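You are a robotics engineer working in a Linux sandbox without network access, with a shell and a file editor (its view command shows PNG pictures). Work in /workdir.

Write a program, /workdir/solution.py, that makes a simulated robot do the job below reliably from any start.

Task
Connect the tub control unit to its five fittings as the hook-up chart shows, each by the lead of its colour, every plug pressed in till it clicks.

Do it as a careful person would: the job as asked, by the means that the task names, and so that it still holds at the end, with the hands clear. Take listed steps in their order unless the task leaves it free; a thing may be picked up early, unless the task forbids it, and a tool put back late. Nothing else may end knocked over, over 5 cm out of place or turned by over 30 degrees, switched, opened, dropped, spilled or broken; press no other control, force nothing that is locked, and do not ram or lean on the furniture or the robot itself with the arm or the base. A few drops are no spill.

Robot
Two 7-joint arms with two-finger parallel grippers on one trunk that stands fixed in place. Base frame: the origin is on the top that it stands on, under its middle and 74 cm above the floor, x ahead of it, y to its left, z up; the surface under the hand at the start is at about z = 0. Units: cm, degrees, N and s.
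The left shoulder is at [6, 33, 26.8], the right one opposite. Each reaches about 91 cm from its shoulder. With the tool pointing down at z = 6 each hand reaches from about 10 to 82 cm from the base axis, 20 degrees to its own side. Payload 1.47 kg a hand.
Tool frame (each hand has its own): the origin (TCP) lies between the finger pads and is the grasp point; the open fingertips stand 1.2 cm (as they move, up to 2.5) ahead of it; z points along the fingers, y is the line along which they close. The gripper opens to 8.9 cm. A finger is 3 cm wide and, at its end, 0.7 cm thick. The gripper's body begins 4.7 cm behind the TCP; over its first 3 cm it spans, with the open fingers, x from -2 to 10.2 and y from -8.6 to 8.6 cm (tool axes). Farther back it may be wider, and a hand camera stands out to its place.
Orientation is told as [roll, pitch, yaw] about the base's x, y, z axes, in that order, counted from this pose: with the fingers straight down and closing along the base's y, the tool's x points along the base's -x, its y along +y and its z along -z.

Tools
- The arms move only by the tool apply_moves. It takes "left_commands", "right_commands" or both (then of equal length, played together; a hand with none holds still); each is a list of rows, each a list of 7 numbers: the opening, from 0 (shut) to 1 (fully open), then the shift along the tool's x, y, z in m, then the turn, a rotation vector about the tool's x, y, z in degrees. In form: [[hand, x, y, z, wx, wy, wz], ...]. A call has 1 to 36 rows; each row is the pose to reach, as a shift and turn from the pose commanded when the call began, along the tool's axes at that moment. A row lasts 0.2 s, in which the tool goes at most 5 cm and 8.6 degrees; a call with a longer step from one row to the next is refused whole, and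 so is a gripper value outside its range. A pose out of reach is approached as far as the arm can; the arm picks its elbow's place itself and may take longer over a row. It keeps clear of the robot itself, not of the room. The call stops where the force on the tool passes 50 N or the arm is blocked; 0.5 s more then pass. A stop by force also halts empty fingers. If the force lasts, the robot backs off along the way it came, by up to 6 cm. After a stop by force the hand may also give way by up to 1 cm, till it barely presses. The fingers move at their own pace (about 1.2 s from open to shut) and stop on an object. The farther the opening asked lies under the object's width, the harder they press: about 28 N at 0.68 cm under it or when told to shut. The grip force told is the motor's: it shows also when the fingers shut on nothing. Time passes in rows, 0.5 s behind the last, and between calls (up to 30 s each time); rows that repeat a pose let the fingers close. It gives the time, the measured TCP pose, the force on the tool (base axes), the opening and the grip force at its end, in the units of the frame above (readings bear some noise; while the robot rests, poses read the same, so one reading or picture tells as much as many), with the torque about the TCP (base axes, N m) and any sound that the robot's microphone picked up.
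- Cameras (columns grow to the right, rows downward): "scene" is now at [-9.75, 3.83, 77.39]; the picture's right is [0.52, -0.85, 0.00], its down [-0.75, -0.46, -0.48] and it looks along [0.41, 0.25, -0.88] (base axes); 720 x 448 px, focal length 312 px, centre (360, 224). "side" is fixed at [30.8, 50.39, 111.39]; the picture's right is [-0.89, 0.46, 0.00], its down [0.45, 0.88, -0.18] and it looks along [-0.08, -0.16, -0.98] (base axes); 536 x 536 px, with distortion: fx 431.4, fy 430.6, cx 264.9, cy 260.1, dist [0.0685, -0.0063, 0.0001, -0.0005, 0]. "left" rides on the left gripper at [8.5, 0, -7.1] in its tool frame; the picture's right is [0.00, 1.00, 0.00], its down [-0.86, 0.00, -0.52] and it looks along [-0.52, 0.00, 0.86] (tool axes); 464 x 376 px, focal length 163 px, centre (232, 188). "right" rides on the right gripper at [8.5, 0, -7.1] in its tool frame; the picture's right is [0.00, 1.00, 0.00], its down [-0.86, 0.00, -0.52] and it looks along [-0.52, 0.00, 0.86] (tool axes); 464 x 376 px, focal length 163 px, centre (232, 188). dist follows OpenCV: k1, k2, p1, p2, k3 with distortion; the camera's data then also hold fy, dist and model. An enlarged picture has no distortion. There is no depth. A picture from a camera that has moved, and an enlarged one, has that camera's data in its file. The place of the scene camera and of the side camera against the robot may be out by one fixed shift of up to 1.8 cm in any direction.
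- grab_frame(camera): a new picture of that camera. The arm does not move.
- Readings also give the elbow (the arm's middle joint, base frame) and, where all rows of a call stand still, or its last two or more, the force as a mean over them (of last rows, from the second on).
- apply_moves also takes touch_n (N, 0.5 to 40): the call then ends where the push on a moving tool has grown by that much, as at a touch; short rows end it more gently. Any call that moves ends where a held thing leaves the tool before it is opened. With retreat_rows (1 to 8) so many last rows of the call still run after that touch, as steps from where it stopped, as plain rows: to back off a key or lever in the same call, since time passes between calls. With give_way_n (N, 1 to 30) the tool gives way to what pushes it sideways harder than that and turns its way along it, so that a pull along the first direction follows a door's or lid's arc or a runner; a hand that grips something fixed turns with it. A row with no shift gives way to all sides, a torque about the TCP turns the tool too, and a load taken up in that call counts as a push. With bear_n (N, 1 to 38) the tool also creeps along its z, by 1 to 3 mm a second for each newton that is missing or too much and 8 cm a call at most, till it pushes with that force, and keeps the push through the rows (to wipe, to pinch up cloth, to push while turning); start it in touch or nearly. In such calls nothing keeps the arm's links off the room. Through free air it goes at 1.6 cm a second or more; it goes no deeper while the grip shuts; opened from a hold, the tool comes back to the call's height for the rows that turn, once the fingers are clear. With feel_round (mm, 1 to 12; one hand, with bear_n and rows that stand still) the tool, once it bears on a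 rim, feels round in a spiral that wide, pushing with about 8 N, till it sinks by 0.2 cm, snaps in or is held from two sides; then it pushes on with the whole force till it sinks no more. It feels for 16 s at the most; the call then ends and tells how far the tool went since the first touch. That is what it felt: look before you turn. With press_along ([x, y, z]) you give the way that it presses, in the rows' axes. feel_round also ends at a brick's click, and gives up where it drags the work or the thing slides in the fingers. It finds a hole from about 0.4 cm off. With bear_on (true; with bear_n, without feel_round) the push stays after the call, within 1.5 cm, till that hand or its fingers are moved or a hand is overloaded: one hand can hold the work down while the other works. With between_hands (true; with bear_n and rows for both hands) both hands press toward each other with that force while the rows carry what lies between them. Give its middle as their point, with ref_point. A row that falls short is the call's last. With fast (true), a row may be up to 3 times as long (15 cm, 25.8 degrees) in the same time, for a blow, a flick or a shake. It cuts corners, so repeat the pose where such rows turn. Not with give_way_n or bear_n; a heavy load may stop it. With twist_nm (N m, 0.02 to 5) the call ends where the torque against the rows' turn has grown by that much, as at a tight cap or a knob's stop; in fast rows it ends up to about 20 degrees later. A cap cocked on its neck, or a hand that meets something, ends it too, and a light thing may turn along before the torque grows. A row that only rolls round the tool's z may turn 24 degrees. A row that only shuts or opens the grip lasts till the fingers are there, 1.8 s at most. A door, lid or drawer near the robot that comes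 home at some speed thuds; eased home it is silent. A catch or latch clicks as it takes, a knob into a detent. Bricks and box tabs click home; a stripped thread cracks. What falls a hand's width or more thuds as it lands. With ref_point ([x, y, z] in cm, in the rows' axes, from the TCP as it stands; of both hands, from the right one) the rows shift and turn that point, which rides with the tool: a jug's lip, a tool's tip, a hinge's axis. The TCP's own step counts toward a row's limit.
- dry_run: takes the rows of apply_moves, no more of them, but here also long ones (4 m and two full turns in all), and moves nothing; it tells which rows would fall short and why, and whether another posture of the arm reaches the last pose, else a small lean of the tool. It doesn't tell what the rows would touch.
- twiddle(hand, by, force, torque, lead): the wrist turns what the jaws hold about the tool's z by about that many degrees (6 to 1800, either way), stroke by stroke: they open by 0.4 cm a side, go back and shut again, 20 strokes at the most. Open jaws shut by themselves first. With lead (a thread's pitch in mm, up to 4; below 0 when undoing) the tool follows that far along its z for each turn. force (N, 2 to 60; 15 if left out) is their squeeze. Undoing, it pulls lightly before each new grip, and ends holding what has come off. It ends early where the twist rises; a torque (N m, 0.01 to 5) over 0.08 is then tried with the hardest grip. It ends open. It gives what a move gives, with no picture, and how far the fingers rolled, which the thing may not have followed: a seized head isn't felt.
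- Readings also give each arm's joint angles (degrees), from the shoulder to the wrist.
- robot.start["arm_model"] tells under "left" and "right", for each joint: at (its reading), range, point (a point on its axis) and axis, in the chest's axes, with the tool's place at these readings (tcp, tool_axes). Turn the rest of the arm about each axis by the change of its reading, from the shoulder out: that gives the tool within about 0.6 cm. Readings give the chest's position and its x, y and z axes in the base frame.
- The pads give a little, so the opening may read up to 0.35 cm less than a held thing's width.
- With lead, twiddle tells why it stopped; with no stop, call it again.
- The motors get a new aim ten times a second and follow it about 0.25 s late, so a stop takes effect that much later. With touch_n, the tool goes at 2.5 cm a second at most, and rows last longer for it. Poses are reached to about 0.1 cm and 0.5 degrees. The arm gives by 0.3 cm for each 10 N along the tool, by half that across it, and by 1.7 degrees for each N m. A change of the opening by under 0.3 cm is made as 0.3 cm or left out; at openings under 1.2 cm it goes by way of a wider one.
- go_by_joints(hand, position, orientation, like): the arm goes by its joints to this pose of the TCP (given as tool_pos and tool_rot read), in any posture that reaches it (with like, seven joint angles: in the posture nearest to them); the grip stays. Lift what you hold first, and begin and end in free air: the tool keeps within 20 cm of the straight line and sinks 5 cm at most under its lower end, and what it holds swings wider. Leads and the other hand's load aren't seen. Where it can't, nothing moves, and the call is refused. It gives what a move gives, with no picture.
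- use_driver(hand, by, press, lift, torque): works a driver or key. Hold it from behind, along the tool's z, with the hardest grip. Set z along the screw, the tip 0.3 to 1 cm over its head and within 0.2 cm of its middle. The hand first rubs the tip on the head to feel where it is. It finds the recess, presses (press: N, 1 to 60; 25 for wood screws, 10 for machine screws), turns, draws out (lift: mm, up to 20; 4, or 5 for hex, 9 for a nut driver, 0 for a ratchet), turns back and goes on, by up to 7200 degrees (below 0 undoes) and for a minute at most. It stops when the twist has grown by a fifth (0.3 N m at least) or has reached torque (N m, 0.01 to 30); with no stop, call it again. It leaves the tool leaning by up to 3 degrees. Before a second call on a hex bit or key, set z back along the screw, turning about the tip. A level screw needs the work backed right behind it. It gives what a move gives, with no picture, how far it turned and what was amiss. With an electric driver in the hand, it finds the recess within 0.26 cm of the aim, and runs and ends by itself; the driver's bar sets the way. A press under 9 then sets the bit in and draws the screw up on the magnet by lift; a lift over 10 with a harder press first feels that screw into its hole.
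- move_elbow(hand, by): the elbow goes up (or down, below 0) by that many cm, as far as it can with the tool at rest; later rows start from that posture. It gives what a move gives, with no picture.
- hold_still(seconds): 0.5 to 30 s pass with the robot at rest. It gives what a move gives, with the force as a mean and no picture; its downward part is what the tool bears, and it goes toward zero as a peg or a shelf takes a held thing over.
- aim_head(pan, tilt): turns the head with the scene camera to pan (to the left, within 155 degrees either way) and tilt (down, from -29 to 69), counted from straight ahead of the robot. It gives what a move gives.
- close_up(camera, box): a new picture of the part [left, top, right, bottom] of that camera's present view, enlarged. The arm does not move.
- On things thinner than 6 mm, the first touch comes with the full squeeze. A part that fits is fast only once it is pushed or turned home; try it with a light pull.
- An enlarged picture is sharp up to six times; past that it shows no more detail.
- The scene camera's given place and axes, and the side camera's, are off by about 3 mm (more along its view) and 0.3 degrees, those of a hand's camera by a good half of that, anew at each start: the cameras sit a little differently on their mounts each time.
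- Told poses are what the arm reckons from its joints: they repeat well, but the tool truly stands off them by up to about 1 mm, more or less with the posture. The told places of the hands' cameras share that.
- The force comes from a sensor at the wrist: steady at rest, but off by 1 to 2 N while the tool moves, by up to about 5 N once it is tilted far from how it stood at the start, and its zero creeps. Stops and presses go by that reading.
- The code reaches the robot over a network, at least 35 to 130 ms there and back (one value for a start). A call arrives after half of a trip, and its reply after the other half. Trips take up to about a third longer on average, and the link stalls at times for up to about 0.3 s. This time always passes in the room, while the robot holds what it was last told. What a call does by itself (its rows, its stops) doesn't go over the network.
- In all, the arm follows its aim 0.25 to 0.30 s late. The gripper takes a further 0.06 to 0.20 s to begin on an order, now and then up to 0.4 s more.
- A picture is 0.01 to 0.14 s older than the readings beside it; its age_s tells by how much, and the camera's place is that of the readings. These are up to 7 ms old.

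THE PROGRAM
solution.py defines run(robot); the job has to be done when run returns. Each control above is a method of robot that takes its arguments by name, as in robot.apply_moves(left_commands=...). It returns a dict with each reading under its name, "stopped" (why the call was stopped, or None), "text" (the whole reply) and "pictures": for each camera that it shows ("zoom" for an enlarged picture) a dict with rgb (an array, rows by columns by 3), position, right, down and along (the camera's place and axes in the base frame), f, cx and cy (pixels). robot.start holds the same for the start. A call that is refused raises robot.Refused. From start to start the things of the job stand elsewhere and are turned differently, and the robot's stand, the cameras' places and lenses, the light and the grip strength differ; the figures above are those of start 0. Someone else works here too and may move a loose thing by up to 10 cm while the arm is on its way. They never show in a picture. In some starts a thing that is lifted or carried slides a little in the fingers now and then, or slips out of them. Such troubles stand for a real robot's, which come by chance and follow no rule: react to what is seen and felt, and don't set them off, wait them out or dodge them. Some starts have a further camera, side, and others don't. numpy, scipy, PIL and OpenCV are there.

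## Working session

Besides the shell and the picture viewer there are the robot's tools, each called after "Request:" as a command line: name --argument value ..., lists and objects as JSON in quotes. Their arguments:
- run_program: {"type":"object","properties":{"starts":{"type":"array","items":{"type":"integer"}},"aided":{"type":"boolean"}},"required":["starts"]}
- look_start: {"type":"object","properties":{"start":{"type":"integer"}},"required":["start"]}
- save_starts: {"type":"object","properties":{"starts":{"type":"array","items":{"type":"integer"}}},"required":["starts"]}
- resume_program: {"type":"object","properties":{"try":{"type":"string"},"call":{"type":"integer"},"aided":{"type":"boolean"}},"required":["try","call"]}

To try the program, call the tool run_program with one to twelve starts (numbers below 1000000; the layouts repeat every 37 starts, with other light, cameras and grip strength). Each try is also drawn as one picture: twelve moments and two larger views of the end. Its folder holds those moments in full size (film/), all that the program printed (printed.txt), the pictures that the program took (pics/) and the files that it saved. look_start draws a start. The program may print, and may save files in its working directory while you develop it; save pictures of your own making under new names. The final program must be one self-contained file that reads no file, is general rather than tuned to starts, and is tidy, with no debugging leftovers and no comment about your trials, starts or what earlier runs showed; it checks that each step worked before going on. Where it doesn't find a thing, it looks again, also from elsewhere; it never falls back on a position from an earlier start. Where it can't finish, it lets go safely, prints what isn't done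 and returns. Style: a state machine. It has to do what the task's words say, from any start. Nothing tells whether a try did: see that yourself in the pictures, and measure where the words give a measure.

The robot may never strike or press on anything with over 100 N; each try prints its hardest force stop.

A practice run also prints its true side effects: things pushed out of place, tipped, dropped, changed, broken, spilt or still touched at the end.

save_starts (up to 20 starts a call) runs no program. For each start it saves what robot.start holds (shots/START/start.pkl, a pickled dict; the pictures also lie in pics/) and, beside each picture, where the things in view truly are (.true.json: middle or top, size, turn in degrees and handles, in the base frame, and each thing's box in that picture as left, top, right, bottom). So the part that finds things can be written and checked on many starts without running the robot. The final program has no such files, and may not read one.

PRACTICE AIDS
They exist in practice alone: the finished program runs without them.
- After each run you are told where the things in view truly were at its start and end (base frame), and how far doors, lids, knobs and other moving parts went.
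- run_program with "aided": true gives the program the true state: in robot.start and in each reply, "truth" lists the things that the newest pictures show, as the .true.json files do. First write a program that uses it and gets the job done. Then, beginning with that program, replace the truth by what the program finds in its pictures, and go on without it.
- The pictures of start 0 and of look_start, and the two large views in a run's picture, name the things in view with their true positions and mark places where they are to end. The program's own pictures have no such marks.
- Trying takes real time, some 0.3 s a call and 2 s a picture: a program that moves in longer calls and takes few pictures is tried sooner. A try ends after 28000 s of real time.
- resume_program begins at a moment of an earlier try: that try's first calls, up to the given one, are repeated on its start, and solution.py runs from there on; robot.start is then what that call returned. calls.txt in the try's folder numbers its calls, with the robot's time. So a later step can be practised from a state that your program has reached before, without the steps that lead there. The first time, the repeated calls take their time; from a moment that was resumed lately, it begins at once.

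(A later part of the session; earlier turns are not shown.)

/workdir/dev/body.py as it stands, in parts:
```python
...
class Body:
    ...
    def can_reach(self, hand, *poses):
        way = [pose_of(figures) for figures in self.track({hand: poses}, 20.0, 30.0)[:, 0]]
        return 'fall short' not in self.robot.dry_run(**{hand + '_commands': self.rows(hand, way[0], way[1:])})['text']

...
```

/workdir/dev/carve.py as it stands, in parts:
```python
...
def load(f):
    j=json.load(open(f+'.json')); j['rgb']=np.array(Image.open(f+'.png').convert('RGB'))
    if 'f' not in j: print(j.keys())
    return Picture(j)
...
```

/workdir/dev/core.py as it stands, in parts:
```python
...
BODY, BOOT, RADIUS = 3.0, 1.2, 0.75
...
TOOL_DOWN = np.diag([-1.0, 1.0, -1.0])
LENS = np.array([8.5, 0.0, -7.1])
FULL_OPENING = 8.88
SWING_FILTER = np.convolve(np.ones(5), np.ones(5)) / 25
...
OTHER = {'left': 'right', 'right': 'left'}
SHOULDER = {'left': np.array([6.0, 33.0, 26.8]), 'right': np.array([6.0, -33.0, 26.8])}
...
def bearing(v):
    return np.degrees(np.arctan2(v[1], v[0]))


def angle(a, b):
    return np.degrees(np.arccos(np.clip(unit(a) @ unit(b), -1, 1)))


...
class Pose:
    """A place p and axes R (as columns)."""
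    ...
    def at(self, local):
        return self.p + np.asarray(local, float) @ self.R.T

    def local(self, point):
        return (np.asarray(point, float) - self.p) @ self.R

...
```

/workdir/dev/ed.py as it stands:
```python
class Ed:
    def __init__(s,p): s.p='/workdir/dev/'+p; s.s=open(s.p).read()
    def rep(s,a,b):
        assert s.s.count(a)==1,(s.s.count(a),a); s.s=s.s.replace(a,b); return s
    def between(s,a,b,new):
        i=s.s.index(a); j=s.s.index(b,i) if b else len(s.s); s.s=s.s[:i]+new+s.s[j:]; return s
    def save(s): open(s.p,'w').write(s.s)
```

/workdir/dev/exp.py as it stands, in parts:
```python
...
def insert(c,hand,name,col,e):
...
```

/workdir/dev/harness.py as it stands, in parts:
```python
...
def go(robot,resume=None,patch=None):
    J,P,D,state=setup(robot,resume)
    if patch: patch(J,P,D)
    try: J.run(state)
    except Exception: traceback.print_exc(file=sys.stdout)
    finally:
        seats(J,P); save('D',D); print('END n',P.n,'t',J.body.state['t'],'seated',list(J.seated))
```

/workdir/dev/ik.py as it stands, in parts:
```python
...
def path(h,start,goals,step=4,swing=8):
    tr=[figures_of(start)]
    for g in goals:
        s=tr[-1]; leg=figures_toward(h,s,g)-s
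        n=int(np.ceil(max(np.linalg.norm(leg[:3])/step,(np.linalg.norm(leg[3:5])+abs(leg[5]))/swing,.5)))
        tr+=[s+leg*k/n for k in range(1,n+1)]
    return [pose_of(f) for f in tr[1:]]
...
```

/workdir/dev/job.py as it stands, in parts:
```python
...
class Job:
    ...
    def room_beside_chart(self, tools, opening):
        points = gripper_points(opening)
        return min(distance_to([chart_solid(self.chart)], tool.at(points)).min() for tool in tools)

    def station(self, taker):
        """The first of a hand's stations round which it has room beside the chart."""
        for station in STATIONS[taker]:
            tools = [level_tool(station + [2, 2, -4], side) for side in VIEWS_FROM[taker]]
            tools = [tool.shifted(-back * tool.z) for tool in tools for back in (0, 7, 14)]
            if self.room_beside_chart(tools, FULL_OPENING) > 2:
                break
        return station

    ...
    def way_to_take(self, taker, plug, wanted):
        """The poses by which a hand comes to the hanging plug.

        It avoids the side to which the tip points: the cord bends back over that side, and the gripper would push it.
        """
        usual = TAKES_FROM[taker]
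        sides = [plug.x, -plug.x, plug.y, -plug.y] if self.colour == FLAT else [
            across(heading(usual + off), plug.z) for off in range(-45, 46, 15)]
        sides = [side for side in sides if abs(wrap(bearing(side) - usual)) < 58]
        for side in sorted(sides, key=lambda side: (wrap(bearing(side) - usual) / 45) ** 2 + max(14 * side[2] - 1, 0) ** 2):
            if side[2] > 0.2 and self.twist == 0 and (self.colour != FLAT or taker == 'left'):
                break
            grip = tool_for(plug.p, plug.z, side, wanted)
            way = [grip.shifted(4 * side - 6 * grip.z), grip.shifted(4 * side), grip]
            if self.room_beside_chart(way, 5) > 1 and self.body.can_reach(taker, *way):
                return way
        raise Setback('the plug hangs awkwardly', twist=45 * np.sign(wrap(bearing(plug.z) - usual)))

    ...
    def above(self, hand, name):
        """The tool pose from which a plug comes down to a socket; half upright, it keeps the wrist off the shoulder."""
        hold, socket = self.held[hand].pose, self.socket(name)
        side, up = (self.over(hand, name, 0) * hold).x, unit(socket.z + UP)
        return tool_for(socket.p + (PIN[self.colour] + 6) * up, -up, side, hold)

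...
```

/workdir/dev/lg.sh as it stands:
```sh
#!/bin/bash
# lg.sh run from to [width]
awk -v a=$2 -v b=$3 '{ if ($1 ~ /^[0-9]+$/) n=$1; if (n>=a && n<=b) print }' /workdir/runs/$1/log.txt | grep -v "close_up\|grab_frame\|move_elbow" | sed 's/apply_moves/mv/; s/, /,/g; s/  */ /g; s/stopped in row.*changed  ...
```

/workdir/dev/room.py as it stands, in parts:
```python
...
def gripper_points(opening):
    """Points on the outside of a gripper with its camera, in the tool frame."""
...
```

View /workdir/dev/m.png

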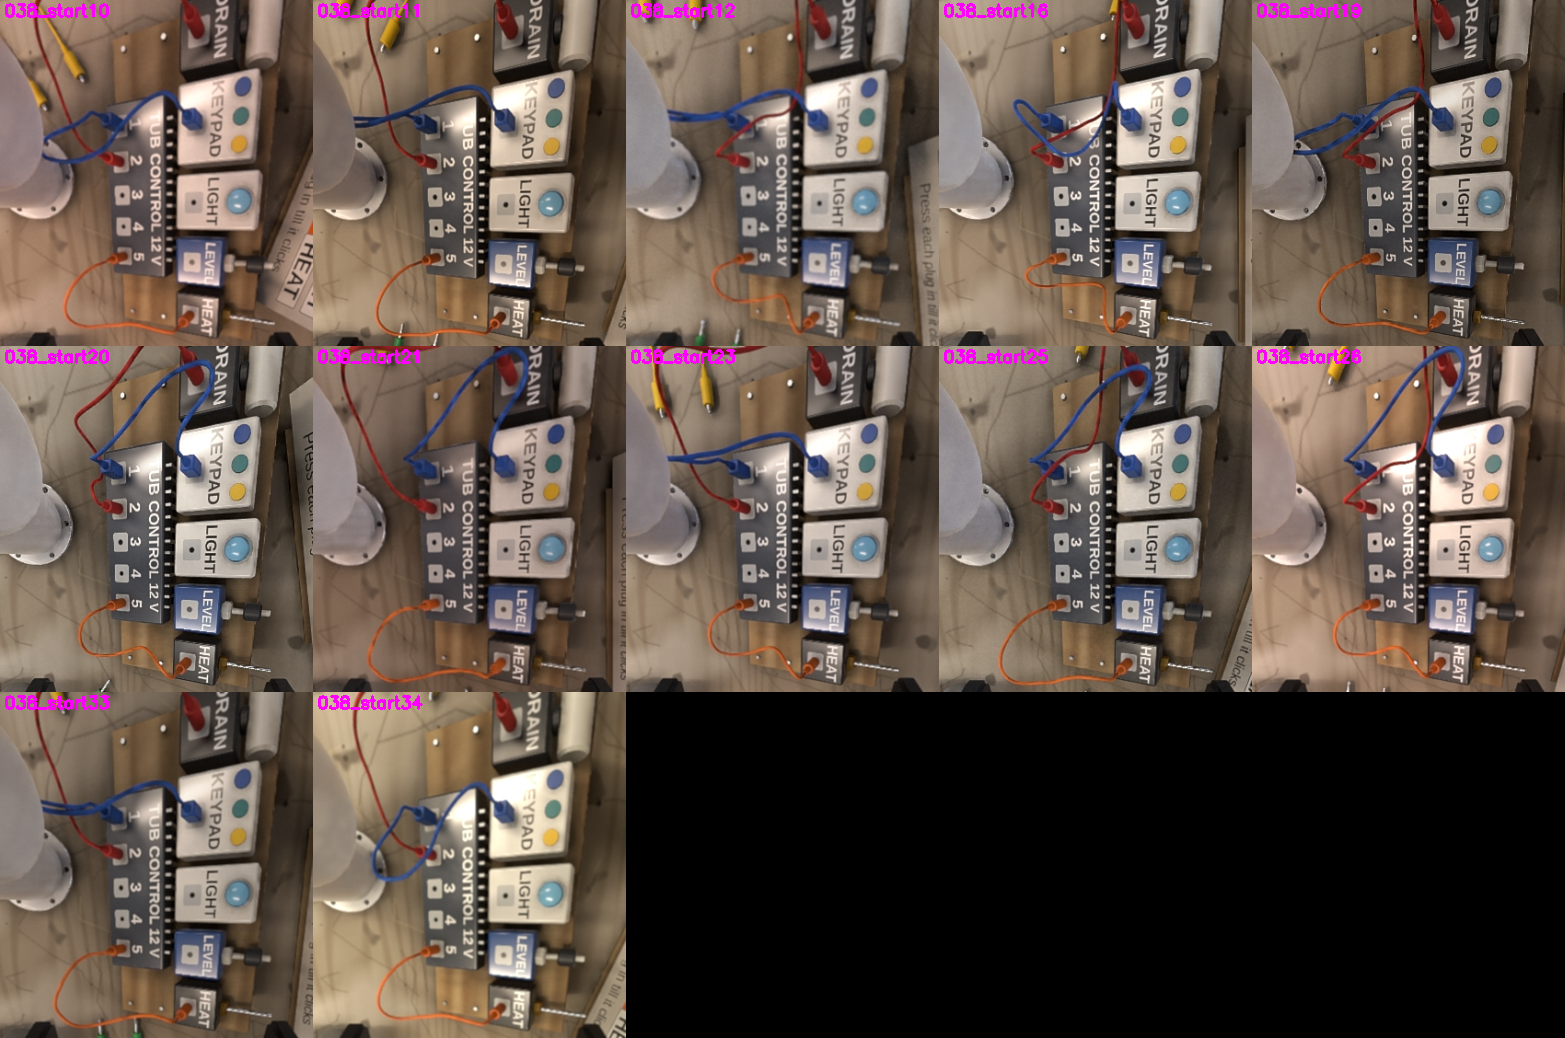

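```bash
cd /workdir && grep -c "leant" runs/0{28,29,30,38}_*/log.txt | grep -v ":0"; grep -l "leant" runs/031*/calls.txt runs/031*/printed.txt 2>/dev/null; echo; grep -H "would meet\|leant" runs/0{29,30,38}_*/log.txt | sed 's/apply_moves/mv/; s/, /,/g; s/F\[[^]]*\]//g; s/runs\///; s/\/log.txt//' | cut -c1-260; echo; bash dev/lg.sh 038_start12 280 300 230 | cut -c1-210
```

```text
runs/028_start10/log.txt:1
runs/029_start1/log.txt:3
runs/029_start24/log.txt:3
runs/029_start33/log.txt:3
runs/030_start18/log.txt:5
runs/038_start12/log.txt:3

029_start1:295 mv t519.3 | r n6 p[36.28,-5.75,15.16]  w4.97 q[-18,50,72,99,-22,99,69] the right wrist leant on something,up to 5 N
029_start1:296 mv t521.2 | r n2 p[36.23,-5.77,15.14]  w1.49 q[-18,49,72,99,-22,99,69] the right wrist leant on something,up to 5 N
029_start1:298 mv t525.6 | l n15 p[34.82,5.08,29.28]  w1.49 q[30,6,-3,102,27,102,40] | r n15 p[36.35,-14.47,29.43]  w1.49 q[-89,46,116,128,-1,76,91] the right wrist leant on something,up to 5 N
029_start1:433 mv t779.6 | l n13 p[16.37,29.76,10.23]  w1.44 q[36,-67,-22,180,-18,82,26] left hand out of reach,approached as far as the arm can: row 8 (row 8: the arm would meet the robot's body; short by 0.5 cm and 0.0 degrees)
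029_start1:487 dry_run left hand would fall short: row 5,6,7 (row 5: the arm would meet the robot's body; short by 0.5 cm and 3.0 degrees; another posture of the arm reaches the last pose)
029_start1:488 dry_run left hand would fall short: row 5,6 (row 5: the arm would meet the robot's body; short by 2.4 cm and 0.0 degrees; another posture of the arm reaches the last pose)
029_start24:304 mv t535.2 | r n6 p[36.17,-6.74,15.23]  w5.04 q[159,-62,-97,98,-35,107,82] the right wrist leant on something,up to 9 N
029_start24:305 mv t537.0 | r n2 p[36.18,-6.7,15.24]  w1.47 q[159,-62,-97,98,-35,107,81] the right wrist leant on something,up to 9 N
029_start24:307 mv t541.4 | l n15 p[35.19,5.12,29.35]  w1.47 q[35,7,-8,101,27,102,40] | r n15 p[36.1,-14.49,29.43]  w1.47 q[103,-69,-65,128,-21,80,110] the right wrist leant on something,up to 14 N
029_start33:373 mv t660.2 | l n6 p[40.0,-14.07,18.43]  w4.98 q[46,36,-5,77,31,86,95] the left wrist leant on something,up to 5 N
029_start33:374 mv t662.0 | l n2 p[39.92,-14.13,18.41]  w1.48 q[47,36,-5,77,31,85,95] the left wrist leant on something,up to 6 N
029_start33:376 mv t666.7 | l n17 p[34.54,5.12,29.42]  w1.48 q[32,6,-5,102,27,102,41] | r n17 p[36.28,-14.25,29.36]  w1.48 q[10,-14,-1,126,35,89,56] the left wrist leant on something,up to 6 N
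030_start18:344 mv t627.8 | r n6 p[36.1,-5.66,15.29]  w4.98 q[-20,53,76,99,-26,100,73] the right wrist leant on something,up to 8 N
030_start18:345 mv t629.8 | r n2 p[36.11,-5.66,15.28]  w1.48 q[-20,53,76,99,-26,100,73] the right wrist leant on something,up to 4 N
030_start18:423 mv t767.4 | l n6 p[40.58,-13.68,20.03]  w5.02 q[46,38,-6,71,31,92,96] the left wrist leant on something,up to 5 N
030_start18:424 mv t769.2 | l n2 p[40.57,-13.7,20.05]  w1.48 q[46,38,-6,71,31,92,96] the left wrist leant on something,up to 6 N
030_start18:426 mv t774.1 | l n17 p[34.55,5.1,29.31]  w1.48 q[33,6,-6,102,27,102,40] | r n17 p[36.44,-14.27,29.34]  w1.48 q[-111,25,128,127,20,80,71] the left wrist leant on something,up to 6 N
030_start18:783 mv t1560.2 | r n11 p[16.38,12.78,32.48]  w3.46 q[58,-2,18,104,1,78,-44] right hand out of reach,approached as far as the arm can: row 6 (row 6: the arm would meet the other arm; short by 1.4 cm and 0.0 degrees)
030_start18:789 dry_run right hand would fall short: row 3,4 (row 3: the arm would meet the other arm; short by 13.6 cm and 0.0 degrees; another posture of the arm reaches the last pose)
030_start34:296 mv t512.8 | l n12 p[40.19,-2.86,40.98]  w1.47 q[42,4,10,83,-10,91,75] | r n12 p[37.04,-7.9,18.99]  w1.47 q[8,13,20,110,17,88,51] left hand out of reach,approached as far as the arm can: row 2 (row 2: the arm would meet the other arm; short by 1
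030_start35:215 mv t400.3 | r n10 p[27.45,34.46,29.01]  w3.46 q[70,20,3,102,12,13,147] right hand out of reach,approached as far as the arm can: row 8 (row 8: the arm would meet the other arm; short by 1.0 cm and 0.0 degrees)
030_start35:244 dry_run right hand would fall short: row 5 (row 5: the arm would meet the other arm; short by 2.8 cm and 0.0 degrees; no clear posture reaches the last pose from here; it does with the tool turned by [12.0,-9.0,-3.0] degrees about the base axes
030_start35:276 dry_run right hand would fall short: row 3,4 (row 3: the arm would meet the other arm; short by 3.8 cm and 0.0 degrees; no clear posture reaches the last pose from here; it does with the tool turned by [7.0,-13.0,-4.0] degrees about the base ax
030_start35:338 mv t639.0 | r n16 p[35.0,-22.6,29.01]  w8.89 q[24,-29,0,133,-6,81,71] right hand out of reach,approached as far as the arm can: row 4 (row 4: the arm would meet the other arm; short by 1.8 cm and 6.0 degrees)
030_start35:340 mv t640.9 | r n13 p[34.98,-22.62,29.01]  w8.89 q[24,-29,0,133,-6,81,71] right hand out of reach,approached as far as the arm can: row 1 (row 1: the arm would meet the other arm; short by 1.8 cm and 6.0 degrees)
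030_start35:342 mv t642.8 | r n13 p[34.98,-22.62,29.01]  w8.89 q[24,-29,0,133,-6,81,71] right hand out of reach,approached as far as the arm can: row 1 (row 1: the arm would meet the other arm; short by 1.8 cm and 6.0 degrees)
030_start35:344 mv t644.6 | r n13 p[34.98,-22.62,29.01]  w8.89 q[24,-29,0,133,-6,81,71] right hand out of reach,approached as far as the arm can: row 1 (row 1: the arm would meet the other arm; short by 1.8 cm and 6.0 degrees)
030_start35:346 mv t646.5 | r n13 p[34.98,-22.62,29.01]  w8.89 q[24,-29,0,133,-6,81,71] right hand out of reach,approached as far as the arm can: row 1 (row 1: the arm would meet the other arm; short by 1.8 cm and 6.0 degrees)
030_start35:401 mv t746.2 | l n12 p[40.59,-3.34,41.88]  w1.47 q[48,4,5,82,-14,91,77] | r n12 p[37.03,-6.9,17.69]  w1.47 q[-3,18,36,109,11,86,53] left hand out of reach,approached as far as the arm can: row 1 (row 1: the arm would meet the other arm; short by 0
038_start10:448 dry_run left hand would fall short: row 3,4 (row 3: the arm would meet the robot's body; short by 3.1 cm and 0.0 degrees; no clear posture reaches the last pose from here; it does with the tool turned by [-8.0,13.0,0.0] degrees about the base a
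038_start10:449 dry_run left hand would fall short: row 4 (row 4: the arm would meet the robot's body; short by 0.8 cm and 0.0 degrees; another posture of the arm reaches the last pose)
038_start10:450 dry_run left hand would fall short: row 3,4 (row 3: the arm would meet the robot's body; short by 6.8 cm and 0.0 degrees; no clear posture reaches the last pose from here; it does with the tool turned by [-14.0,4.0,3.0] degrees about the base a
038_start12:298 mv t510.3 | r n6 p[36.11,-5.87,15.16]  w4.96 q[-13,44,63,98,-16,98,65] the right wrist leant on something,up to 9 N
038_start12:299 mv t512.0 | r n2 p[36.02,-5.86,15.11]  w1.48 q[-13,44,63,98,-16,98,64] the right wrist leant on something,up to 8 N
038_start12:301 mv t513.5 | l n15 p[41.03,-3.71,42.72]  w1.48 q[50,5,5,81,-16,91,78] | r n15 p[35.9,-6.36,16.29]  w1.48 q[-19,41,67,102,-15,95,67] left hand out of reach,approached as far as the arm can: row 1 (row 1: the arm would meet the other arm; short by
038_start34:294 mv t520.8 | l n12 p[40.21,-2.84,41.16]  w1.47 q[42,4,9,83,-10,92,75] | r n12 p[36.78,-8.38,19.28]  w1.47 q[15,13,13,109,17,90,51] left hand out of reach,approached as far as the arm can: row 2 (row 2: the arm would meet the other arm; short by 

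 # fit 60 check_hold orange q0.91 mid [ 38.14 -13.29 14.82] ax [ 0.07 0.02 -1. ] wide -35 d [-0.25 -0.01 -0. ] [ 0. -1. 0.] TRUE-mine [ 0.21 -0.01 -0.06] yaw 40.0 tilt 3 (mine 4)
 # fit 61 check_hold orange q0.77 mid [ 38.22 -13.16 15.09] ax [ 0.21 0.24 -0.95] wide -35 d [-0.08 -0.01 0.74] [ 0. 15. -0.] TRUE-mine [-0.26 -0.01 0.16] yaw 40.0 tilt 3 (mine 19)
 # fit 62 check_hold orange q0.91 mid [ 38.14 -13.29 14.82] ax [ 0.07 0.03 -1. ] wide -35 d [-0.25 -0.01 -1. ] [ 0. -0. 0.] TRUE-mine [ 0.2 -0.02 -0.07] yaw 40.0 tilt 3 (mine 4)
 # [280 t471 r1154] let_hang orange
281 mv t477.7 | l n25 p[41.2,-4.03,43.12] F[0.3,-0.7,0.3] w1.48 q[50,6,5,80,-18,91,79] | r n25 p[32.95,-18.73,24.5] F[0.1,0.2,0.1] w1.48 q[36,-33,4,145,-17,70,100] 
282 mv t479.4 | r n2 p[32.96,-18.73,24.51] F[-0.0,0.0,0.1] w4.96 q[36,-33,4,145,-17,70,100] 
283 mv t481.2 | r n5 p[31.46,-26.7,29.46] F[-0.1,-0.2,-0.2] w4.96 q[32,-47,-1,146,-20,81,90] 
285 hold_still t492.6 
 # [285 t493 r1212] take orange
286 mv t496.4 | r n16 p[45.38,-10.2,27.65] F[-0.7,1.1,0.1] w8.84 q[32,23,-19,82,28,110,30] 
291 mv t501.1 | r n16 p[37.81,-14.8,24.8] F[-0.6,0.8,-0.3] w8.84 q[34,-20,-24,139,34,68,70] 
 # fit 63 see_hanging orange q0.91 mid [35.52 -6.34 13.39] ax [ 0.11 -0.3 -0.95] wide -21 d [ 0.05 -0.01 -0.31] [-17. -8. -42.] TRUE-mine [-0.01 -0. -0.06] yaw 54.0 tilt 17 (mine 18)
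296 dry_run every row is in reach
297 mv t508.0 | r n20 p[39.94,-5.68,15.66] F[-0.6,1.2,-0.5] w4.96 q[4,37,39,88,-7,101,52] 
298 mv t510.3 | r n6 p[36.11,-5.87,15.16] F[-0.8,1.0,-0.0] w4.96 q[-13,44,63,98,-16,98,65] the right wrist leant on something,up to 9 N
299 mv t512.0 | r n2 p[36.02,-5.86,15.11] F[-0.5,1.1,0.0] w1.48 q[-13,44,63,98,-16,98,64] the right wrist leant on something,up to 8 N
 # fit 65 check_hold orange q0.90 mid [35.32 -6.38 13.37] ax [ 0.06 -0.29 -0.95] wide -90 d [-0.26 -0.01 -0.1 ] [ 0. -2. 0.] TRUE-mine [ 0.23 -0.05 0.01] yaw 54.0 tilt 17 (mine 17)
 # fit 66 check_hold orange q0.91 mid [35.09 -6.42 13.3 ] ax [ 0.04 -0.29 -0.96] wide -90 d [-0.5 0. 0.95] [ 0. -3. 0.] TRUE-mine [ 0.48 -0.06 -0.06] yaw 54.0 tilt 17 (mine 17)
 # fit 67 check_hold orange q0.91 mid [35.08 -6.42 13.3 ] ax [ 0.04 -0.29 -0.96] wide -90 d [-0.5 0. -1.05] [ 0. -3. 0.] TRUE-mine [ 0.48 -0.06 -0.06] yaw 54.0 tilt 17 (mine 17)
 # [300 t512 r1258] plug_port orange
```

```bash
cd /workdir && cat > dev/clear.py <<'EOF'
import sys,pickle,glob,re,os
sys.path.insert(0,'/workdir/dev')
from job import *
def pose(st,h):
    return Pose(st[h+'_tool_pos'],Rotation.from_euler('xyz',st[h+'_tool_rot'],degrees=True).as_matrix()@TOOL_DOWN)
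rows=[]
for r in sorted(sum((glob.glob('/workdir/runs/%s_*'%a) for a in sys.argv[1:]),[])):
    L=open(r+'/log.txt').read().splitlines()
    marks=[(i,*re.match(r'\s+# \[(\d+) .*\] (\w+) ?(\w*)',l).groups()) for i,l in enumerate(L) if re.match(r'\s+# \[',l)]
    for (i,n,s,c),(j,n2,s2,_),(k,*_) in zip(marks,marks[1:],marks[2:]):
        if s!='take' or s2 not in('plug_port','let_hang'): continue
        a=pickle.load(open('%s/ck/%s.pkl'%(r,n),'rb')); b=pickle.load(open('%s/ck/%s.pkl'%(r,n2),'rb'))
        if len(a['job']['held'])!=1: continue
        holder=list(a['job']['held'])[0]; taker=OTHER[holder]; st=b['body']['state']
        T,H=pose(st,taker),pose(st,holder)
        pts=H.at(gripper_points(1.5)); loc=T.local(pts)
        along=np.clip(-loc[:,2],6,34); d=np.linalg.norm(loc+along[:,None]*UP,axis=1); m=d.argmin()
        txt=' '.join(L[i:j+3]); ev=('LEANT ' if 'leant' in txt else '')+('MEET' if 'meet the other' in txt else '')
        rows.append((d[m],r[-11:],c,taker,along[m],H.local(pts[m]),angle(T.z,-UP),bearing(-T.z),bearing(H.x),H.p-T.p,st[taker+'_joint angles'],ev))
rows.sort(key=lambda r:r[0])
pickle.dump(rows,open('/tmp/rows.pkl','wb'))
for k,r in enumerate(rows):
    if k<26 or r[-1]: print('%3d %.1f %s %s %s back%.0f at%s tilt%.0f from%.0f cam%.0f H%s q%s %s'%(k,r[0],r[1],r[2],r[3],r[4],r[5].round().tolist(),r[6],r[7],r[8],r[9].round().tolist(),np.round(r[10][:3]).tolist(),r[11]))
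print(len(rows),np.percentile([r[0] for r in rows],[10,25,50,75]))
EOF
python3 dev/clear.py 029 030 038
```

```text
  0 7.3 029_start33 orange left back26 at[1.0, -2.0, 3.0] tilt32 from19 cam10 H[5.0, 1.0, 28.0] q[47.0, 36.0, -5.0] LEANT 
  1 7.9 030_start18 orange left back23 at[2.0, -2.0, 3.0] tilt34 from16 cam10 H[4.0, 1.0, 26.0] q[46.0, 38.0, -6.0] LEANT 
  2 9.3 030_start35 orange right back24 at[2.0, 2.0, 3.0] tilt37 from2 cam25 H[4.0, 2.0, 26.0] q[-0.0, 22.0, 36.0] MEET
  3 9.5 030_start36 orange right back23 at[1.0, 2.0, 3.0] tilt37 from4 cam25 H[4.0, 2.0, 26.0] q[-6.0, 25.0, 42.0] 
  4 10.0 029_start36 orange left back25 at[2.0, -1.0, 3.0] tilt37 from13 cam10 H[5.0, 1.0, 28.0] q[48.0, 42.0, -10.0] 
  5 10.0 029_start22 orange right back23 at[1.0, 2.0, 3.0] tilt38 from1 cam25 H[4.0, 2.0, 26.0] q[14.0, 20.0, 19.0] 
  6 10.0 030_start18 green right back24 at[2.0, 2.0, 3.0] tilt38 from5 cam25 H[4.0, 3.0, 27.0] q[7.0, 22.0, 27.0] 
  7 10.1 029_start24 orange right back25 at[2.0, 0.0, 3.0] tilt39 from27 cam25 H[5.0, 3.0, 28.0] q[159.0, -62.0, -97.0] LEANT 
  8 10.1 030_start18 orange right back25 at[2.0, 1.0, 3.0] tilt39 from21 cam25 H[5.0, 2.0, 28.0] q[-20.0, 53.0, 76.0] LEANT 
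  9 10.3 030_start34 orange right back23 at[1.0, 2.0, 3.0] tilt39 from3 cam25 H[4.0, 2.0, 26.0] q[15.0, 21.0, 18.0] MEET
 10 10.6 /029_start1 orange right back25 at[2.0, 1.0, 3.0] tilt39 from20 cam25 H[5.0, 2.0, 28.0] q[-18.0, 49.0, 72.0] LEANT 
 11 10.6 038_start34 orange right back23 at[2.0, 2.0, 3.0] tilt40 from5 cam25 H[4.0, 3.0, 26.0] q[24.0, 21.0, 7.0] MEET
 12 10.8 /030_start9 orange right back25 at[1.0, 2.0, 3.0] tilt38 from-13 cam25 H[5.0, 2.0, 28.0] q[35.0, 15.0, -7.0] 
 13 11.3 038_start10 orange right back23 at[1.0, 2.0, 3.0] tilt41 from1 cam25 H[4.0, 2.0, 26.0] q[35.0, 22.0, -7.0] 
 14 11.5 038_start12 orange right back25 at[2.0, 1.0, 3.0] tilt41 from20 cam25 H[5.0, 2.0, 28.0] q[-13.0, 44.0, 63.0] LEANT MEET
 15 11.6 038_start19 orange right back23 at[1.0, 2.0, 3.0] tilt42 from0 cam25 H[4.0, 2.0, 27.0] q[41.0, 22.0, -13.0] 
 16 11.7 038_start20 red right back23 at[1.0, 2.0, 3.0] tilt39 from-13 cam25 H[4.0, 3.0, 27.0] q[26.0, 16.0, 0.0] 
 17 11.9 /030_start2 green right back22 at[-0.0, 2.0, 3.0] tilt36 from-30 cam25 H[4.0, 2.0, 27.0] q[34.0, 9.0, -10.0] 
 18 12.6 /030_start3 orange right back23 at[0.0, 2.0, 3.0] tilt37 from-27 cam25 H[5.0, 3.0, 28.0] q[35.0, 10.0, -11.0] 
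 19 12.9 030_start11 orange right back21 at[0.0, 2.0, 3.0] tilt40 from-29 cam25 H[4.0, 3.0, 26.0] q[29.0, 11.0, -7.0] 
 20 12.9 /030_start5 green right back23 at[0.0, 2.0, 3.0] tilt37 from-28 cam25 H[5.0, 3.0, 28.0] q[28.0, 9.0, -3.0] 
 21 13.1 /030_start2 orange right back21 at[-0.0, 2.0, 3.0] tilt40 from-29 cam25 H[4.0, 2.0, 26.0] q[25.0, 11.0, -2.0] 
 22 13.1 /030_start5 orange right back23 at[-0.0, 2.0, 3.0] tilt39 from-26 cam25 H[5.0, 3.0, 28.0] q[36.0, 11.0, -13.0] 
 23 13.1 038_start25 orange right back21 at[-0.0, 2.0, 3.0] tilt40 from-31 cam25 H[4.0, 2.0, 27.0] q[36.0, 11.0, -13.0] 
 24 13.2 030_start29 green right back23 at[-0.0, 2.0, 3.0] tilt39 from-26 cam25 H[5.0, 3.0, 28.0] q[26.0, 11.0, -2.0] 
 25 13.2 030_start16 red left back21 at[1.0, -2.0, 3.0] tilt39 from49 cam-35 H[-4.0, 5.0, 26.0] q[50.0, 20.0, -6.0] 
356 [13.74526505 18.05543366 20.29630101 22.78231479]
```

```bash
cd /workdir && python3 - <<'EOF'
import re
s=open('dev/clear.py').read()
s=s.replace("along=np.clip(-loc[:,2],6,34); d=np.linalg.norm(loc+along[:,None]*UP,axis=1); m=d.argmin()",
"""wrist=T.at([0,0,-32]); arm=np.linspace(wrist,SHOULDER[taker],40)
        along=np.zeros(len(pts)); d=np.linalg.norm((pts[:,None]-arm)[...,:2],axis=-1).min(1); m=d.argmin()""").replace("k<26","k<34")
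open('dev/clear.py','w').write(s)
EOF
python3 dev/clear.py 029 030 038 | sed 's/ back0//'
```

```text
  0 0.1 029_start24 orange right at[11.0, 1.0, -12.0] tilt39 from27 cam25 H[5.0, 3.0, 28.0] q[159.0, -62.0, -97.0] LEANT 
  1 0.1 038_start12 orange right at[-0.0, 4.0, -3.0] tilt41 from20 cam25 H[5.0, 2.0, 28.0] q[-13.0, 44.0, 63.0] LEANT MEET
  2 0.1 030_start18 orange right at[11.0, 2.0, -12.0] tilt39 from21 cam25 H[5.0, 2.0, 28.0] q[-20.0, 53.0, 76.0] LEANT 
  3 0.2 /029_start1 orange right at[11.0, 2.0, -10.0] tilt39 from20 cam25 H[5.0, 2.0, 28.0] q[-18.0, 49.0, 72.0] LEANT 
  4 0.4 038_start16 yellow right at[11.0, 0.0, -8.0] tilt48 from35 cam-50 H[-7.0, 3.0, 27.0] q[24.0, 39.0, 22.0] 
  5 1.0 030_start16 yellow right at[11.0, 2.0, -7.0] tilt45 from29 cam-50 H[-7.0, 2.0, 26.0] q[23.0, 35.0, 20.0] 
  6 2.2 030_start36 orange right at[2.0, 6.0, -5.0] tilt37 from4 cam25 H[4.0, 2.0, 26.0] q[-6.0, 25.0, 42.0] 
  7 2.3 030_start18 green right at[2.0, 6.0, -4.0] tilt38 from5 cam25 H[4.0, 3.0, 27.0] q[7.0, 22.0, 27.0] 
  8 2.5 030_start35 orange right at[2.0, 6.0, -6.0] tilt37 from2 cam25 H[4.0, 2.0, 26.0] q[-0.0, 22.0, 36.0] MEET
  9 2.5 030_start34 orange right at[2.0, 6.0, -4.0] tilt39 from3 cam25 H[4.0, 2.0, 26.0] q[15.0, 21.0, 18.0] MEET
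 10 2.6 029_start33 orange left at[11.0, -2.0, -7.0] tilt32 from19 cam10 H[5.0, 1.0, 28.0] q[47.0, 36.0, -5.0] LEANT 
 11 2.6 038_start34 orange right at[2.0, 6.0, -4.0] tilt40 from5 cam25 H[4.0, 3.0, 26.0] q[24.0, 21.0, 7.0] MEET
 12 2.9 029_start22 orange right at[2.0, 6.0, -4.0] tilt38 from1 cam25 H[4.0, 2.0, 26.0] q[14.0, 20.0, 19.0] 
 13 3.5 029_start36 orange left at[11.0, -2.0, -6.0] tilt37 from13 cam10 H[5.0, 1.0, 28.0] q[48.0, 42.0, -10.0] 
 14 3.6 038_start10 orange right at[2.0, 6.0, -7.0] tilt41 from1 cam25 H[4.0, 2.0, 26.0] q[35.0, 22.0, -7.0] 
 15 3.6 030_start18 orange left at[11.0, -2.0, -7.0] tilt34 from16 cam10 H[4.0, 1.0, 26.0] q[46.0, 38.0, -6.0] LEANT 
 16 3.7 038_start19 orange right at[2.0, 6.0, -4.0] tilt42 from0 cam25 H[4.0, 2.0, 27.0] q[41.0, 22.0, -13.0] 
 17 4.1 030_start18 orange left at[-4.0, -5.0, -30.0] tilt52 from19 cam-110 H[-3.0, 3.0, 25.0] q[29.0, 47.0, 8.0] 
 18 5.6 /030_start9 orange right at[-2.0, 6.0, -7.0] tilt38 from-13 cam25 H[5.0, 2.0, 28.0] q[35.0, 15.0, -7.0] 
 19 6.7 038_start20 red right at[-2.0, 6.0, -4.0] tilt39 from-13 cam25 H[4.0, 3.0, 27.0] q[26.0, 16.0, 0.0] 
 20 7.9 038_start25 green right at[-2.0, 6.0, -7.0] tilt43 from-17 cam25 H[4.0, 2.0, 27.0] q[30.0, 18.0, -5.0] 
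 21 9.0 /030_start2 green right at[-2.0, 6.0, -7.0] tilt36 from-30 cam25 H[4.0, 2.0, 27.0] q[34.0, 9.0, -10.0] 
 22 9.0 /030_start3 orange right at[-2.0, 6.0, -7.0] tilt37 from-27 cam25 H[5.0, 3.0, 28.0] q[35.0, 10.0, -11.0] 
 23 9.1 /030_start5 green right at[-2.0, 6.0, -7.0] tilt37 from-28 cam25 H[5.0, 3.0, 28.0] q[28.0, 9.0, -3.0] 
 24 9.1 030_start29 green right at[-2.0, 6.0, -7.0] tilt39 from-26 cam25 H[5.0, 3.0, 28.0] q[26.0, 11.0, -2.0] 
 25 9.3 /030_start5 orange right at[-2.0, 6.0, -7.0] tilt39 from-26 cam25 H[5.0, 3.0, 28.0] q[36.0, 11.0, -13.0] 
 26 9.4 029_start17 orange right at[-2.0, 6.0, -7.0] tilt40 from-26 cam25 H[5.0, 3.0, 28.0] q[34.0, 11.0, -11.0] 
 27 9.5 029_start17 green right at[-2.0, 6.0, -7.0] tilt39 from-28 cam25 H[5.0, 3.0, 28.0] q[31.0, 10.0, -7.0] 
 28 9.6 029_start14 green right at[-2.0, 6.0, -7.0] tilt39 from-28 cam25 H[5.0, 3.0, 28.0] q[27.0, 10.0, -3.0] 
 29 9.6 030_start35 green right at[-2.0, 6.0, -7.0] tilt39 from-29 cam25 H[5.0, 3.0, 28.0] q[27.0, 10.0, -3.0] 
 30 9.7 030_start11 orange right at[-2.0, 6.0, -7.0] tilt40 from-29 cam25 H[4.0, 3.0, 26.0] q[29.0, 11.0, -7.0] 
 31 9.8 /030_start6 orange right at[-2.0, 6.0, -7.0] tilt40 from-28 cam25 H[5.0, 3.0, 28.0] q[32.0, 11.0, -9.0] 
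 32 9.8 030_start11 green right at[-2.0, 6.0, -7.0] tilt39 from-29 cam25 H[5.0, 3.0, 28.0] q[28.0, 10.0, -5.0] 
 33 9.9 /029_start1 green right at[-2.0, 6.0, -7.0] tilt40 from-28 cam25 H[5.0, 3.0, 28.0] q[18.0, 11.0, 6.0] 
356 [ 9.98705716 14.7096666  16.87252652 19.62904877]
```

```bash
cd /workdir && python3 - <<'EOF'
import sys; sys.path.insert(0,'dev')
from ed import Ed
e=Ed('job.py')
e.rep("""            if self.room_beside_chart(way, 5) > 1 and self.body.can_reach(taker, *way):
                return way
""","""            clear = self.room_beside_chart(way, 5) > 1 and self.room_beside_holder(taker, grip) > 5
            if clear and self.body.can_reach(taker, *way):
                return way
""")
e.rep("""    def station(self, taker):
""",'''    def room_beside_holder(self, taker, tool):
        """How far the forearm of a hand at that pose passes from the other hand, seen from above."""
        forearm = np.linspace(tool.at(WRIST), SHOULDER[taker], 40)
        other = self.body.pose(OTHER[taker]).at(gripper_points(2 * RADIUS))
        return np.linalg.norm((other[:, None] - forearm)[..., :2], axis=-1).min()

    def station(self, taker):
''')
e.save()
Ed('core.py').rep("LENS = np.array([8.5, 0.0, -7.1])\n","LENS, WRIST = np.array([8.5, 0.0, -7.1]), np.array([0.0, 0.0, -32.0])   # in the tool frame\n").save()
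EOF
python3 dev/mock.py 1 rb 2>&1 | grep -i "setback\|error\|Traceback\|Not done" ; head -5 runs/031_start48/calls.txt | cut -c1-200; cat > solution.py <<'EOF'
import sys
sys.path.insert(0,'/workdir/dev')
from faults import *
def run(robot): go(robot)
EOF
du -sh runs; df -h /workdir | tail -1
```

```text
Setback in "take": the plug hangs awkwardly
Not done: the orange lead from port 5 to HEAT.
Not done: the green lead from port 3 to LEVEL.
Not done: the yellow lead from port 4 to LIGHT.
1 3.4 s apply_moves
2 3.4 s grab_frame
3 4.0 s close_up
4 4.1 s close_up
5 8.5 s apply_moves
6.3G	runs
/dev/vda        252G  8.5G   73G  11% /
```

```bash
cd /workdir && python3 dev/mock.py 1 rb 2>&1 | grep -v joints | head -30; sed -n 1,91p dev/mock.py
```

```text
pick red 0
     | l [45 44 25] q[-40 -14  22 127   6  66  84]
     | l [53 46 15] q[-40   9  25 120  -5  52  93]
     | l [53 46  6] q[-38  20  22 124 -12  38  98]
     | l [53 46  3] q[-36  24  21 124 -15  34 100]
     | l [50 45 45] q[-41   2  26  78  -1 100  90]
take red 20
     | l [34 46 54] q[-37 -30   6  95   6 101 -11]
     | l [31 -2 44] q[-12 -37  43 108  31  82 -20]
     | r [ 45 -10  28] q[  7  23  13  83  19 107  38]
     | r [ 38 -16  25] q[  0 -19   5 138  42  76  62]
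     | r [ 38 -10  15] q[  6   5  11 127  35  72  43]
     | r [35 -7 15] q[  9   2  13 132  39  69  45]
let_hang red 46
     | l [33 -7 28] q[-17 -31  65 125  35  55 -19] | r [ 41 -23  46] q[  0 -29  18 108  -6  88  51] span 23 end 22 tcps 19
     | l [32  1 32] q[ -7 -42  44 130  36  67 -27]
take red 63
     | l [33 -4 32] q[ 43 -23   6 134  20  45  60]
     | l [34 -8 31] q[ 39 -17  10 134  45  37 114]
     | l [ 42 -13  28] q[34 24  5 83 38 83 72]
     | l [ 38 -15  18] q[ 38  20   6 107  46  57  72]
     | l [ 35 -19  18] q[ 42  21   8 105  47  54  75]
plug_port red 78
     | l [35  5 29] q[ 27   6   1 102  26 102  41] | r [ 36 -14  29] q[  1 -14   6 126  36  90  55] span 24 end 19 tcps 17
     | l [35 33 29] q[  8  -4 -13 112   6 111  11] | r [36 13 29] q[ 23   9  20 105  40  67  82] span 19 end 19 tcps 20
     | l [19 34 16] q[  8 -45   6 165  -7  87 -10] | r [21 18 22] q[ 51   0  13 127  54  41  86] span 19 end 18 tcps 18
     | l [18 35 10] q[ 10 -62   7 181  -6  76  -6] LIMIT j4 181 span 21 end 21
     | l [19 34 10] q[ 10 -58   8 179  -6  74  -6] span 21 end 21
     | l [19 34 10] q[ 10 -57   8 179  -6  73  -6] span 21 end 21
     | l [19 34  9] q[  9 -53   8 180  -7  69  -5] span 21 end 21
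"""Kinematic mock of the robot: checks reach, joint limits and cord span of the job's paths."""
import sys,types,pickle
sys.path.insert(0,'/workdir/dev')
import job
from harness import *
from ik import K,fk,jac,track
from lib import truth_plugs
class Refused(Exception): pass
class Mock:
    Refused=Refused
    def __init__(s):
        s.start=pickle.load(open('/workdir/shots/0/start.pkl','rb'))
        s.q={h:np.array(s.start[h+'_joint angles'],float) for h in HANDS}; s.cmd={h:fk(h,s.q[h]) for h in HANDS}
        s.w={h:8.88 for h in HANDS}; s.t=0; s.J=None; s.verbose=True; s.flags=[]
    def reply(s,text=''):
        r=dict(t=s.t,stopped=None,text=text)
        for h in HANDS:
            T=fk(h,s.q[h]); r[h+'_tool_pos']=T.p; r[h+'_tool_rot']=Rotation.from_matrix(T.R@TOOL_DOWN.T).as_euler('xyz',degrees=True)
            r[h+'_joint angles']=s.q[h]; r[h+'_wrist_force']=np.zeros(3); r[h+'_gripper_width']=s.w[h]
        return r
    def apply_moves(s,**kw):
        line=''; P={}
        for h in HANDS:
            rows=kw.get(h+'_commands')
            if not rows: continue
            P[h]=[s.cmd[h].nudged(np.r_[np.array(r[1:4])*100,r[4:]]) for r in rows]
            Q=track(h,s.q[h],P[h]); rng=K[h].rng; m=np.minimum(Q-rng[:,0],rng[:,1]-Q); m[:,3]=np.minimum(Q[:,3]-28,184-Q[:,3])
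            step=np.abs(np.diff(np.r_[s.q[h][None],Q],axis=0)).max()
            s.q[h]=Q[-1]; s.cmd[h]=P[h][-1]; s.w[h]=rows[-1][0]*8.88 if rows[-1][0] else s.width(h)
            i=np.unravel_index(m.argmin(),m.shape)
            line+=' | %s %s q%s'%(h[0],P[h][-1].p.round().astype(int),Q[-1].round().astype(int))
            if m.min()<4: line+=' LIMIT j%d %.0f'%(i[1]+1,Q[i]); s.flags.append('%s j%d %.0f'%(h,i[1]+1,Q[i]))
            if step>30: line+=' STEP %.0f'%step
            n=len(rows)
        s.t+=0.2*n+0.6
        J=s.J; ends=[]
        for h,hold in J.held.items(): ends.append([(T*hold.pose).at([0,0,-BODY-BOOT-2]) for T in P.get(h,[s.cmd[h]]*n)])
        if J.todo and J.port in J.seated and len(ends)==1 and 'right' in J.held: ends.append([J.socket(J.port).at([0,0,BODY+BOOT+2])]*n)
        if len(ends)==2: sp=np.linalg.norm(np.subtract(*ends),axis=1); line+=' span %.0f end %.0f'%(sp.max(),sp[-1]); s.flags+=['span %.0f'%sp.max()]*int(sp.max()>27)
        if len(P)==2: line+=' tcps %.0f'%min(np.linalg.norm(a.p-b.p) for a,b in zip(*P.values()))
        pts=gripper_points(3)
        room=min(distance_to([chart_solid(J.chart)],T.at(pts)).min() for h in P for T in P[h])
        if room<2: line+=' CHART %.1f'%room; s.flags.append('chart %.1f'%room)
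        if s.verbose and n>3: print('   ',line)
        return s.reply('heard: snap' if 'bear_n' not in kw and n==3 and J.held else '')
    def width(s,h): return 1.7 if s.J.colour=='blue' and (h=='right' or s.wide) else 1.5
    def hold_still(s,seconds): s.t+=seconds; return s.reply()
    def dry_run(s,**kw):
        (k,rows),=kw.items(); h=k.split('_')[0]
        from ik import path
        Q=track(h,s.q[h],path(h,s.cmd[h],[s.cmd[h].nudged(np.r_[np.array(r[1:4])*100,r[4:]]) for r in rows])); rng=K[h].rng
        return s.reply('fall short' if np.minimum(Q-rng[:,0],rng[:,1]-Q).min()<0 or Q[:,3].min()<22 else '')
    def go_by_joints(s,hand,position,orientation,like):
        R=Rotation.from_euler('xyz',orientation,degrees=True).as_matrix()@TOOL_DOWN
        s.q[hand],e=K[hand].ik(np.array(position),R,like); s.cmd[hand]=Pose(position,R); s.t+=2
        if s.verbose: print('     joints',hand[0],np.round(position),s.q[hand].round(),'%.1f'%e)
        return s.reply()
    def move_elbow(s,hand,by):
        q=s.q[hand]
        for _ in range(60):
            a,B,J,P=jac(hand,q); n=np.linalg.svd(J)[2][-1]*2
            z=[jac(hand,q+k*n)[3][3][2] for k in (-1,0,1)]; k=np.argmax(z)-1
            if k==0: break
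            q=track(hand,q+k*n,[s.cmd[hand]])[-1]
        s.q[hand]=q; return s.reply()
def make(n,wide=False,verbose=True):
    R=Mock(); R.wide=wide; R.verbose=verbose; J=Job(R); R.J=J; J.board=board_pose(20.55,30,5.4,0); true_chart(J,n); b=J.body
    pic=lambda hand,*a:types.SimpleNamespace(pose=Pose(b.pose(hand).at(LENS),np.eye(3)))
    b.look=b.look_at=pic
    job.fit_plug=lambda c,p,g,l:(g,0.95)
    J.still_view=lambda taker,middle:(pic(taker),middle,-UP)
    J.lying_plugs=lambda picture,on_board:[(0.9,plug_pose(F-p*1.5,p,np.cross(UP,p))) for F,p in truth_plugs({'truth':LAY[n]},J.colour)]
    job.colour_share=lambda *a:1
    J.clutter=lambda *a:0
    J.refine=lambda hand,plug,grip:plug
    for name in STATES:
        if hasattr(J,name):
            def g(f=getattr(J,name),name=name):
                if verbose: print(name,J.todo[0][0] if J.todo else '',round(R.t))
                R.flags.append(name); return f()
            setattr(J,name,g)
    return R,J
if __name__=='__main__' and sys.argv[1]=='all':
    for n in range(*map(int,sys.argv[2:])):
        R,J=make(n,n%2,False); J.run('choose'); out=[]; k=-1
        for f in R.flags:
            if f in STATES: st=f; k+=f=='pick'
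            else: out.append('%s/%s:%s'%('rbogy'[min(k,4)],st,f))
        print(n,[int(J.station(h)[1]) for h in HANDS],list(dict.fromkeys(out))[:8])
elif __name__=='__main__':
    R,J=make(int(sys.argv[1])); J.todo=[t for t in J.todo if t[0][0] in sys.argv[2]]; J.run('choose')
```

```bash
cd /workdir && cat solution.py && ls dev old runs | tail -80 && wc -l dev/core.py dev/plugs.py dev/chart.py dev/room.py dev/body.py dev/job.py
```

```text
import sys
sys.path.insert(0,'/workdir/dev')
from faults import *
def run(robot): go(robot)
009_start0
010_start0
011_start0
012_start0
013_start0
014_start0
015_start0
016_start0
017_start0
018_start0
019_start0
020_start0
021_start0
022_start0
023_start0
024_start0
024_start1
024_start2
024_start3
025_start0
026_start0
026_start1
026_start2
026_start4
026_start5
026_start6
027_start0
027_start1
027_start4
027_start6
028_start0
028_start1
028_start10
028_start12
028_start13
028_start17
028_start4
028_start7
029_start1
029_start14
029_start15
029_start17
029_start22
029_start24
029_start27
029_start33
029_start36
029_start8
030_start11
030_start16
030_start18
030_start2
030_start29
030_start3
030_start34
030_start35
030_start36
030_start5
030_start6
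030_start9
031_start48
031_start55
032_start11
033_start33
034_start11
035_start11
036_start11
037_start11
038_start10
038_start11
038_start12
038_start16
038_start19
038_start20
038_start21
038_start23
038_start25
038_start26
038_start33
038_start34
  251 dev/core.py
  154 dev/plugs.py
   84 dev/chart.py
   51 dev/room.py
  137 dev/body.py
  735 dev/job.py
 1412 total
```

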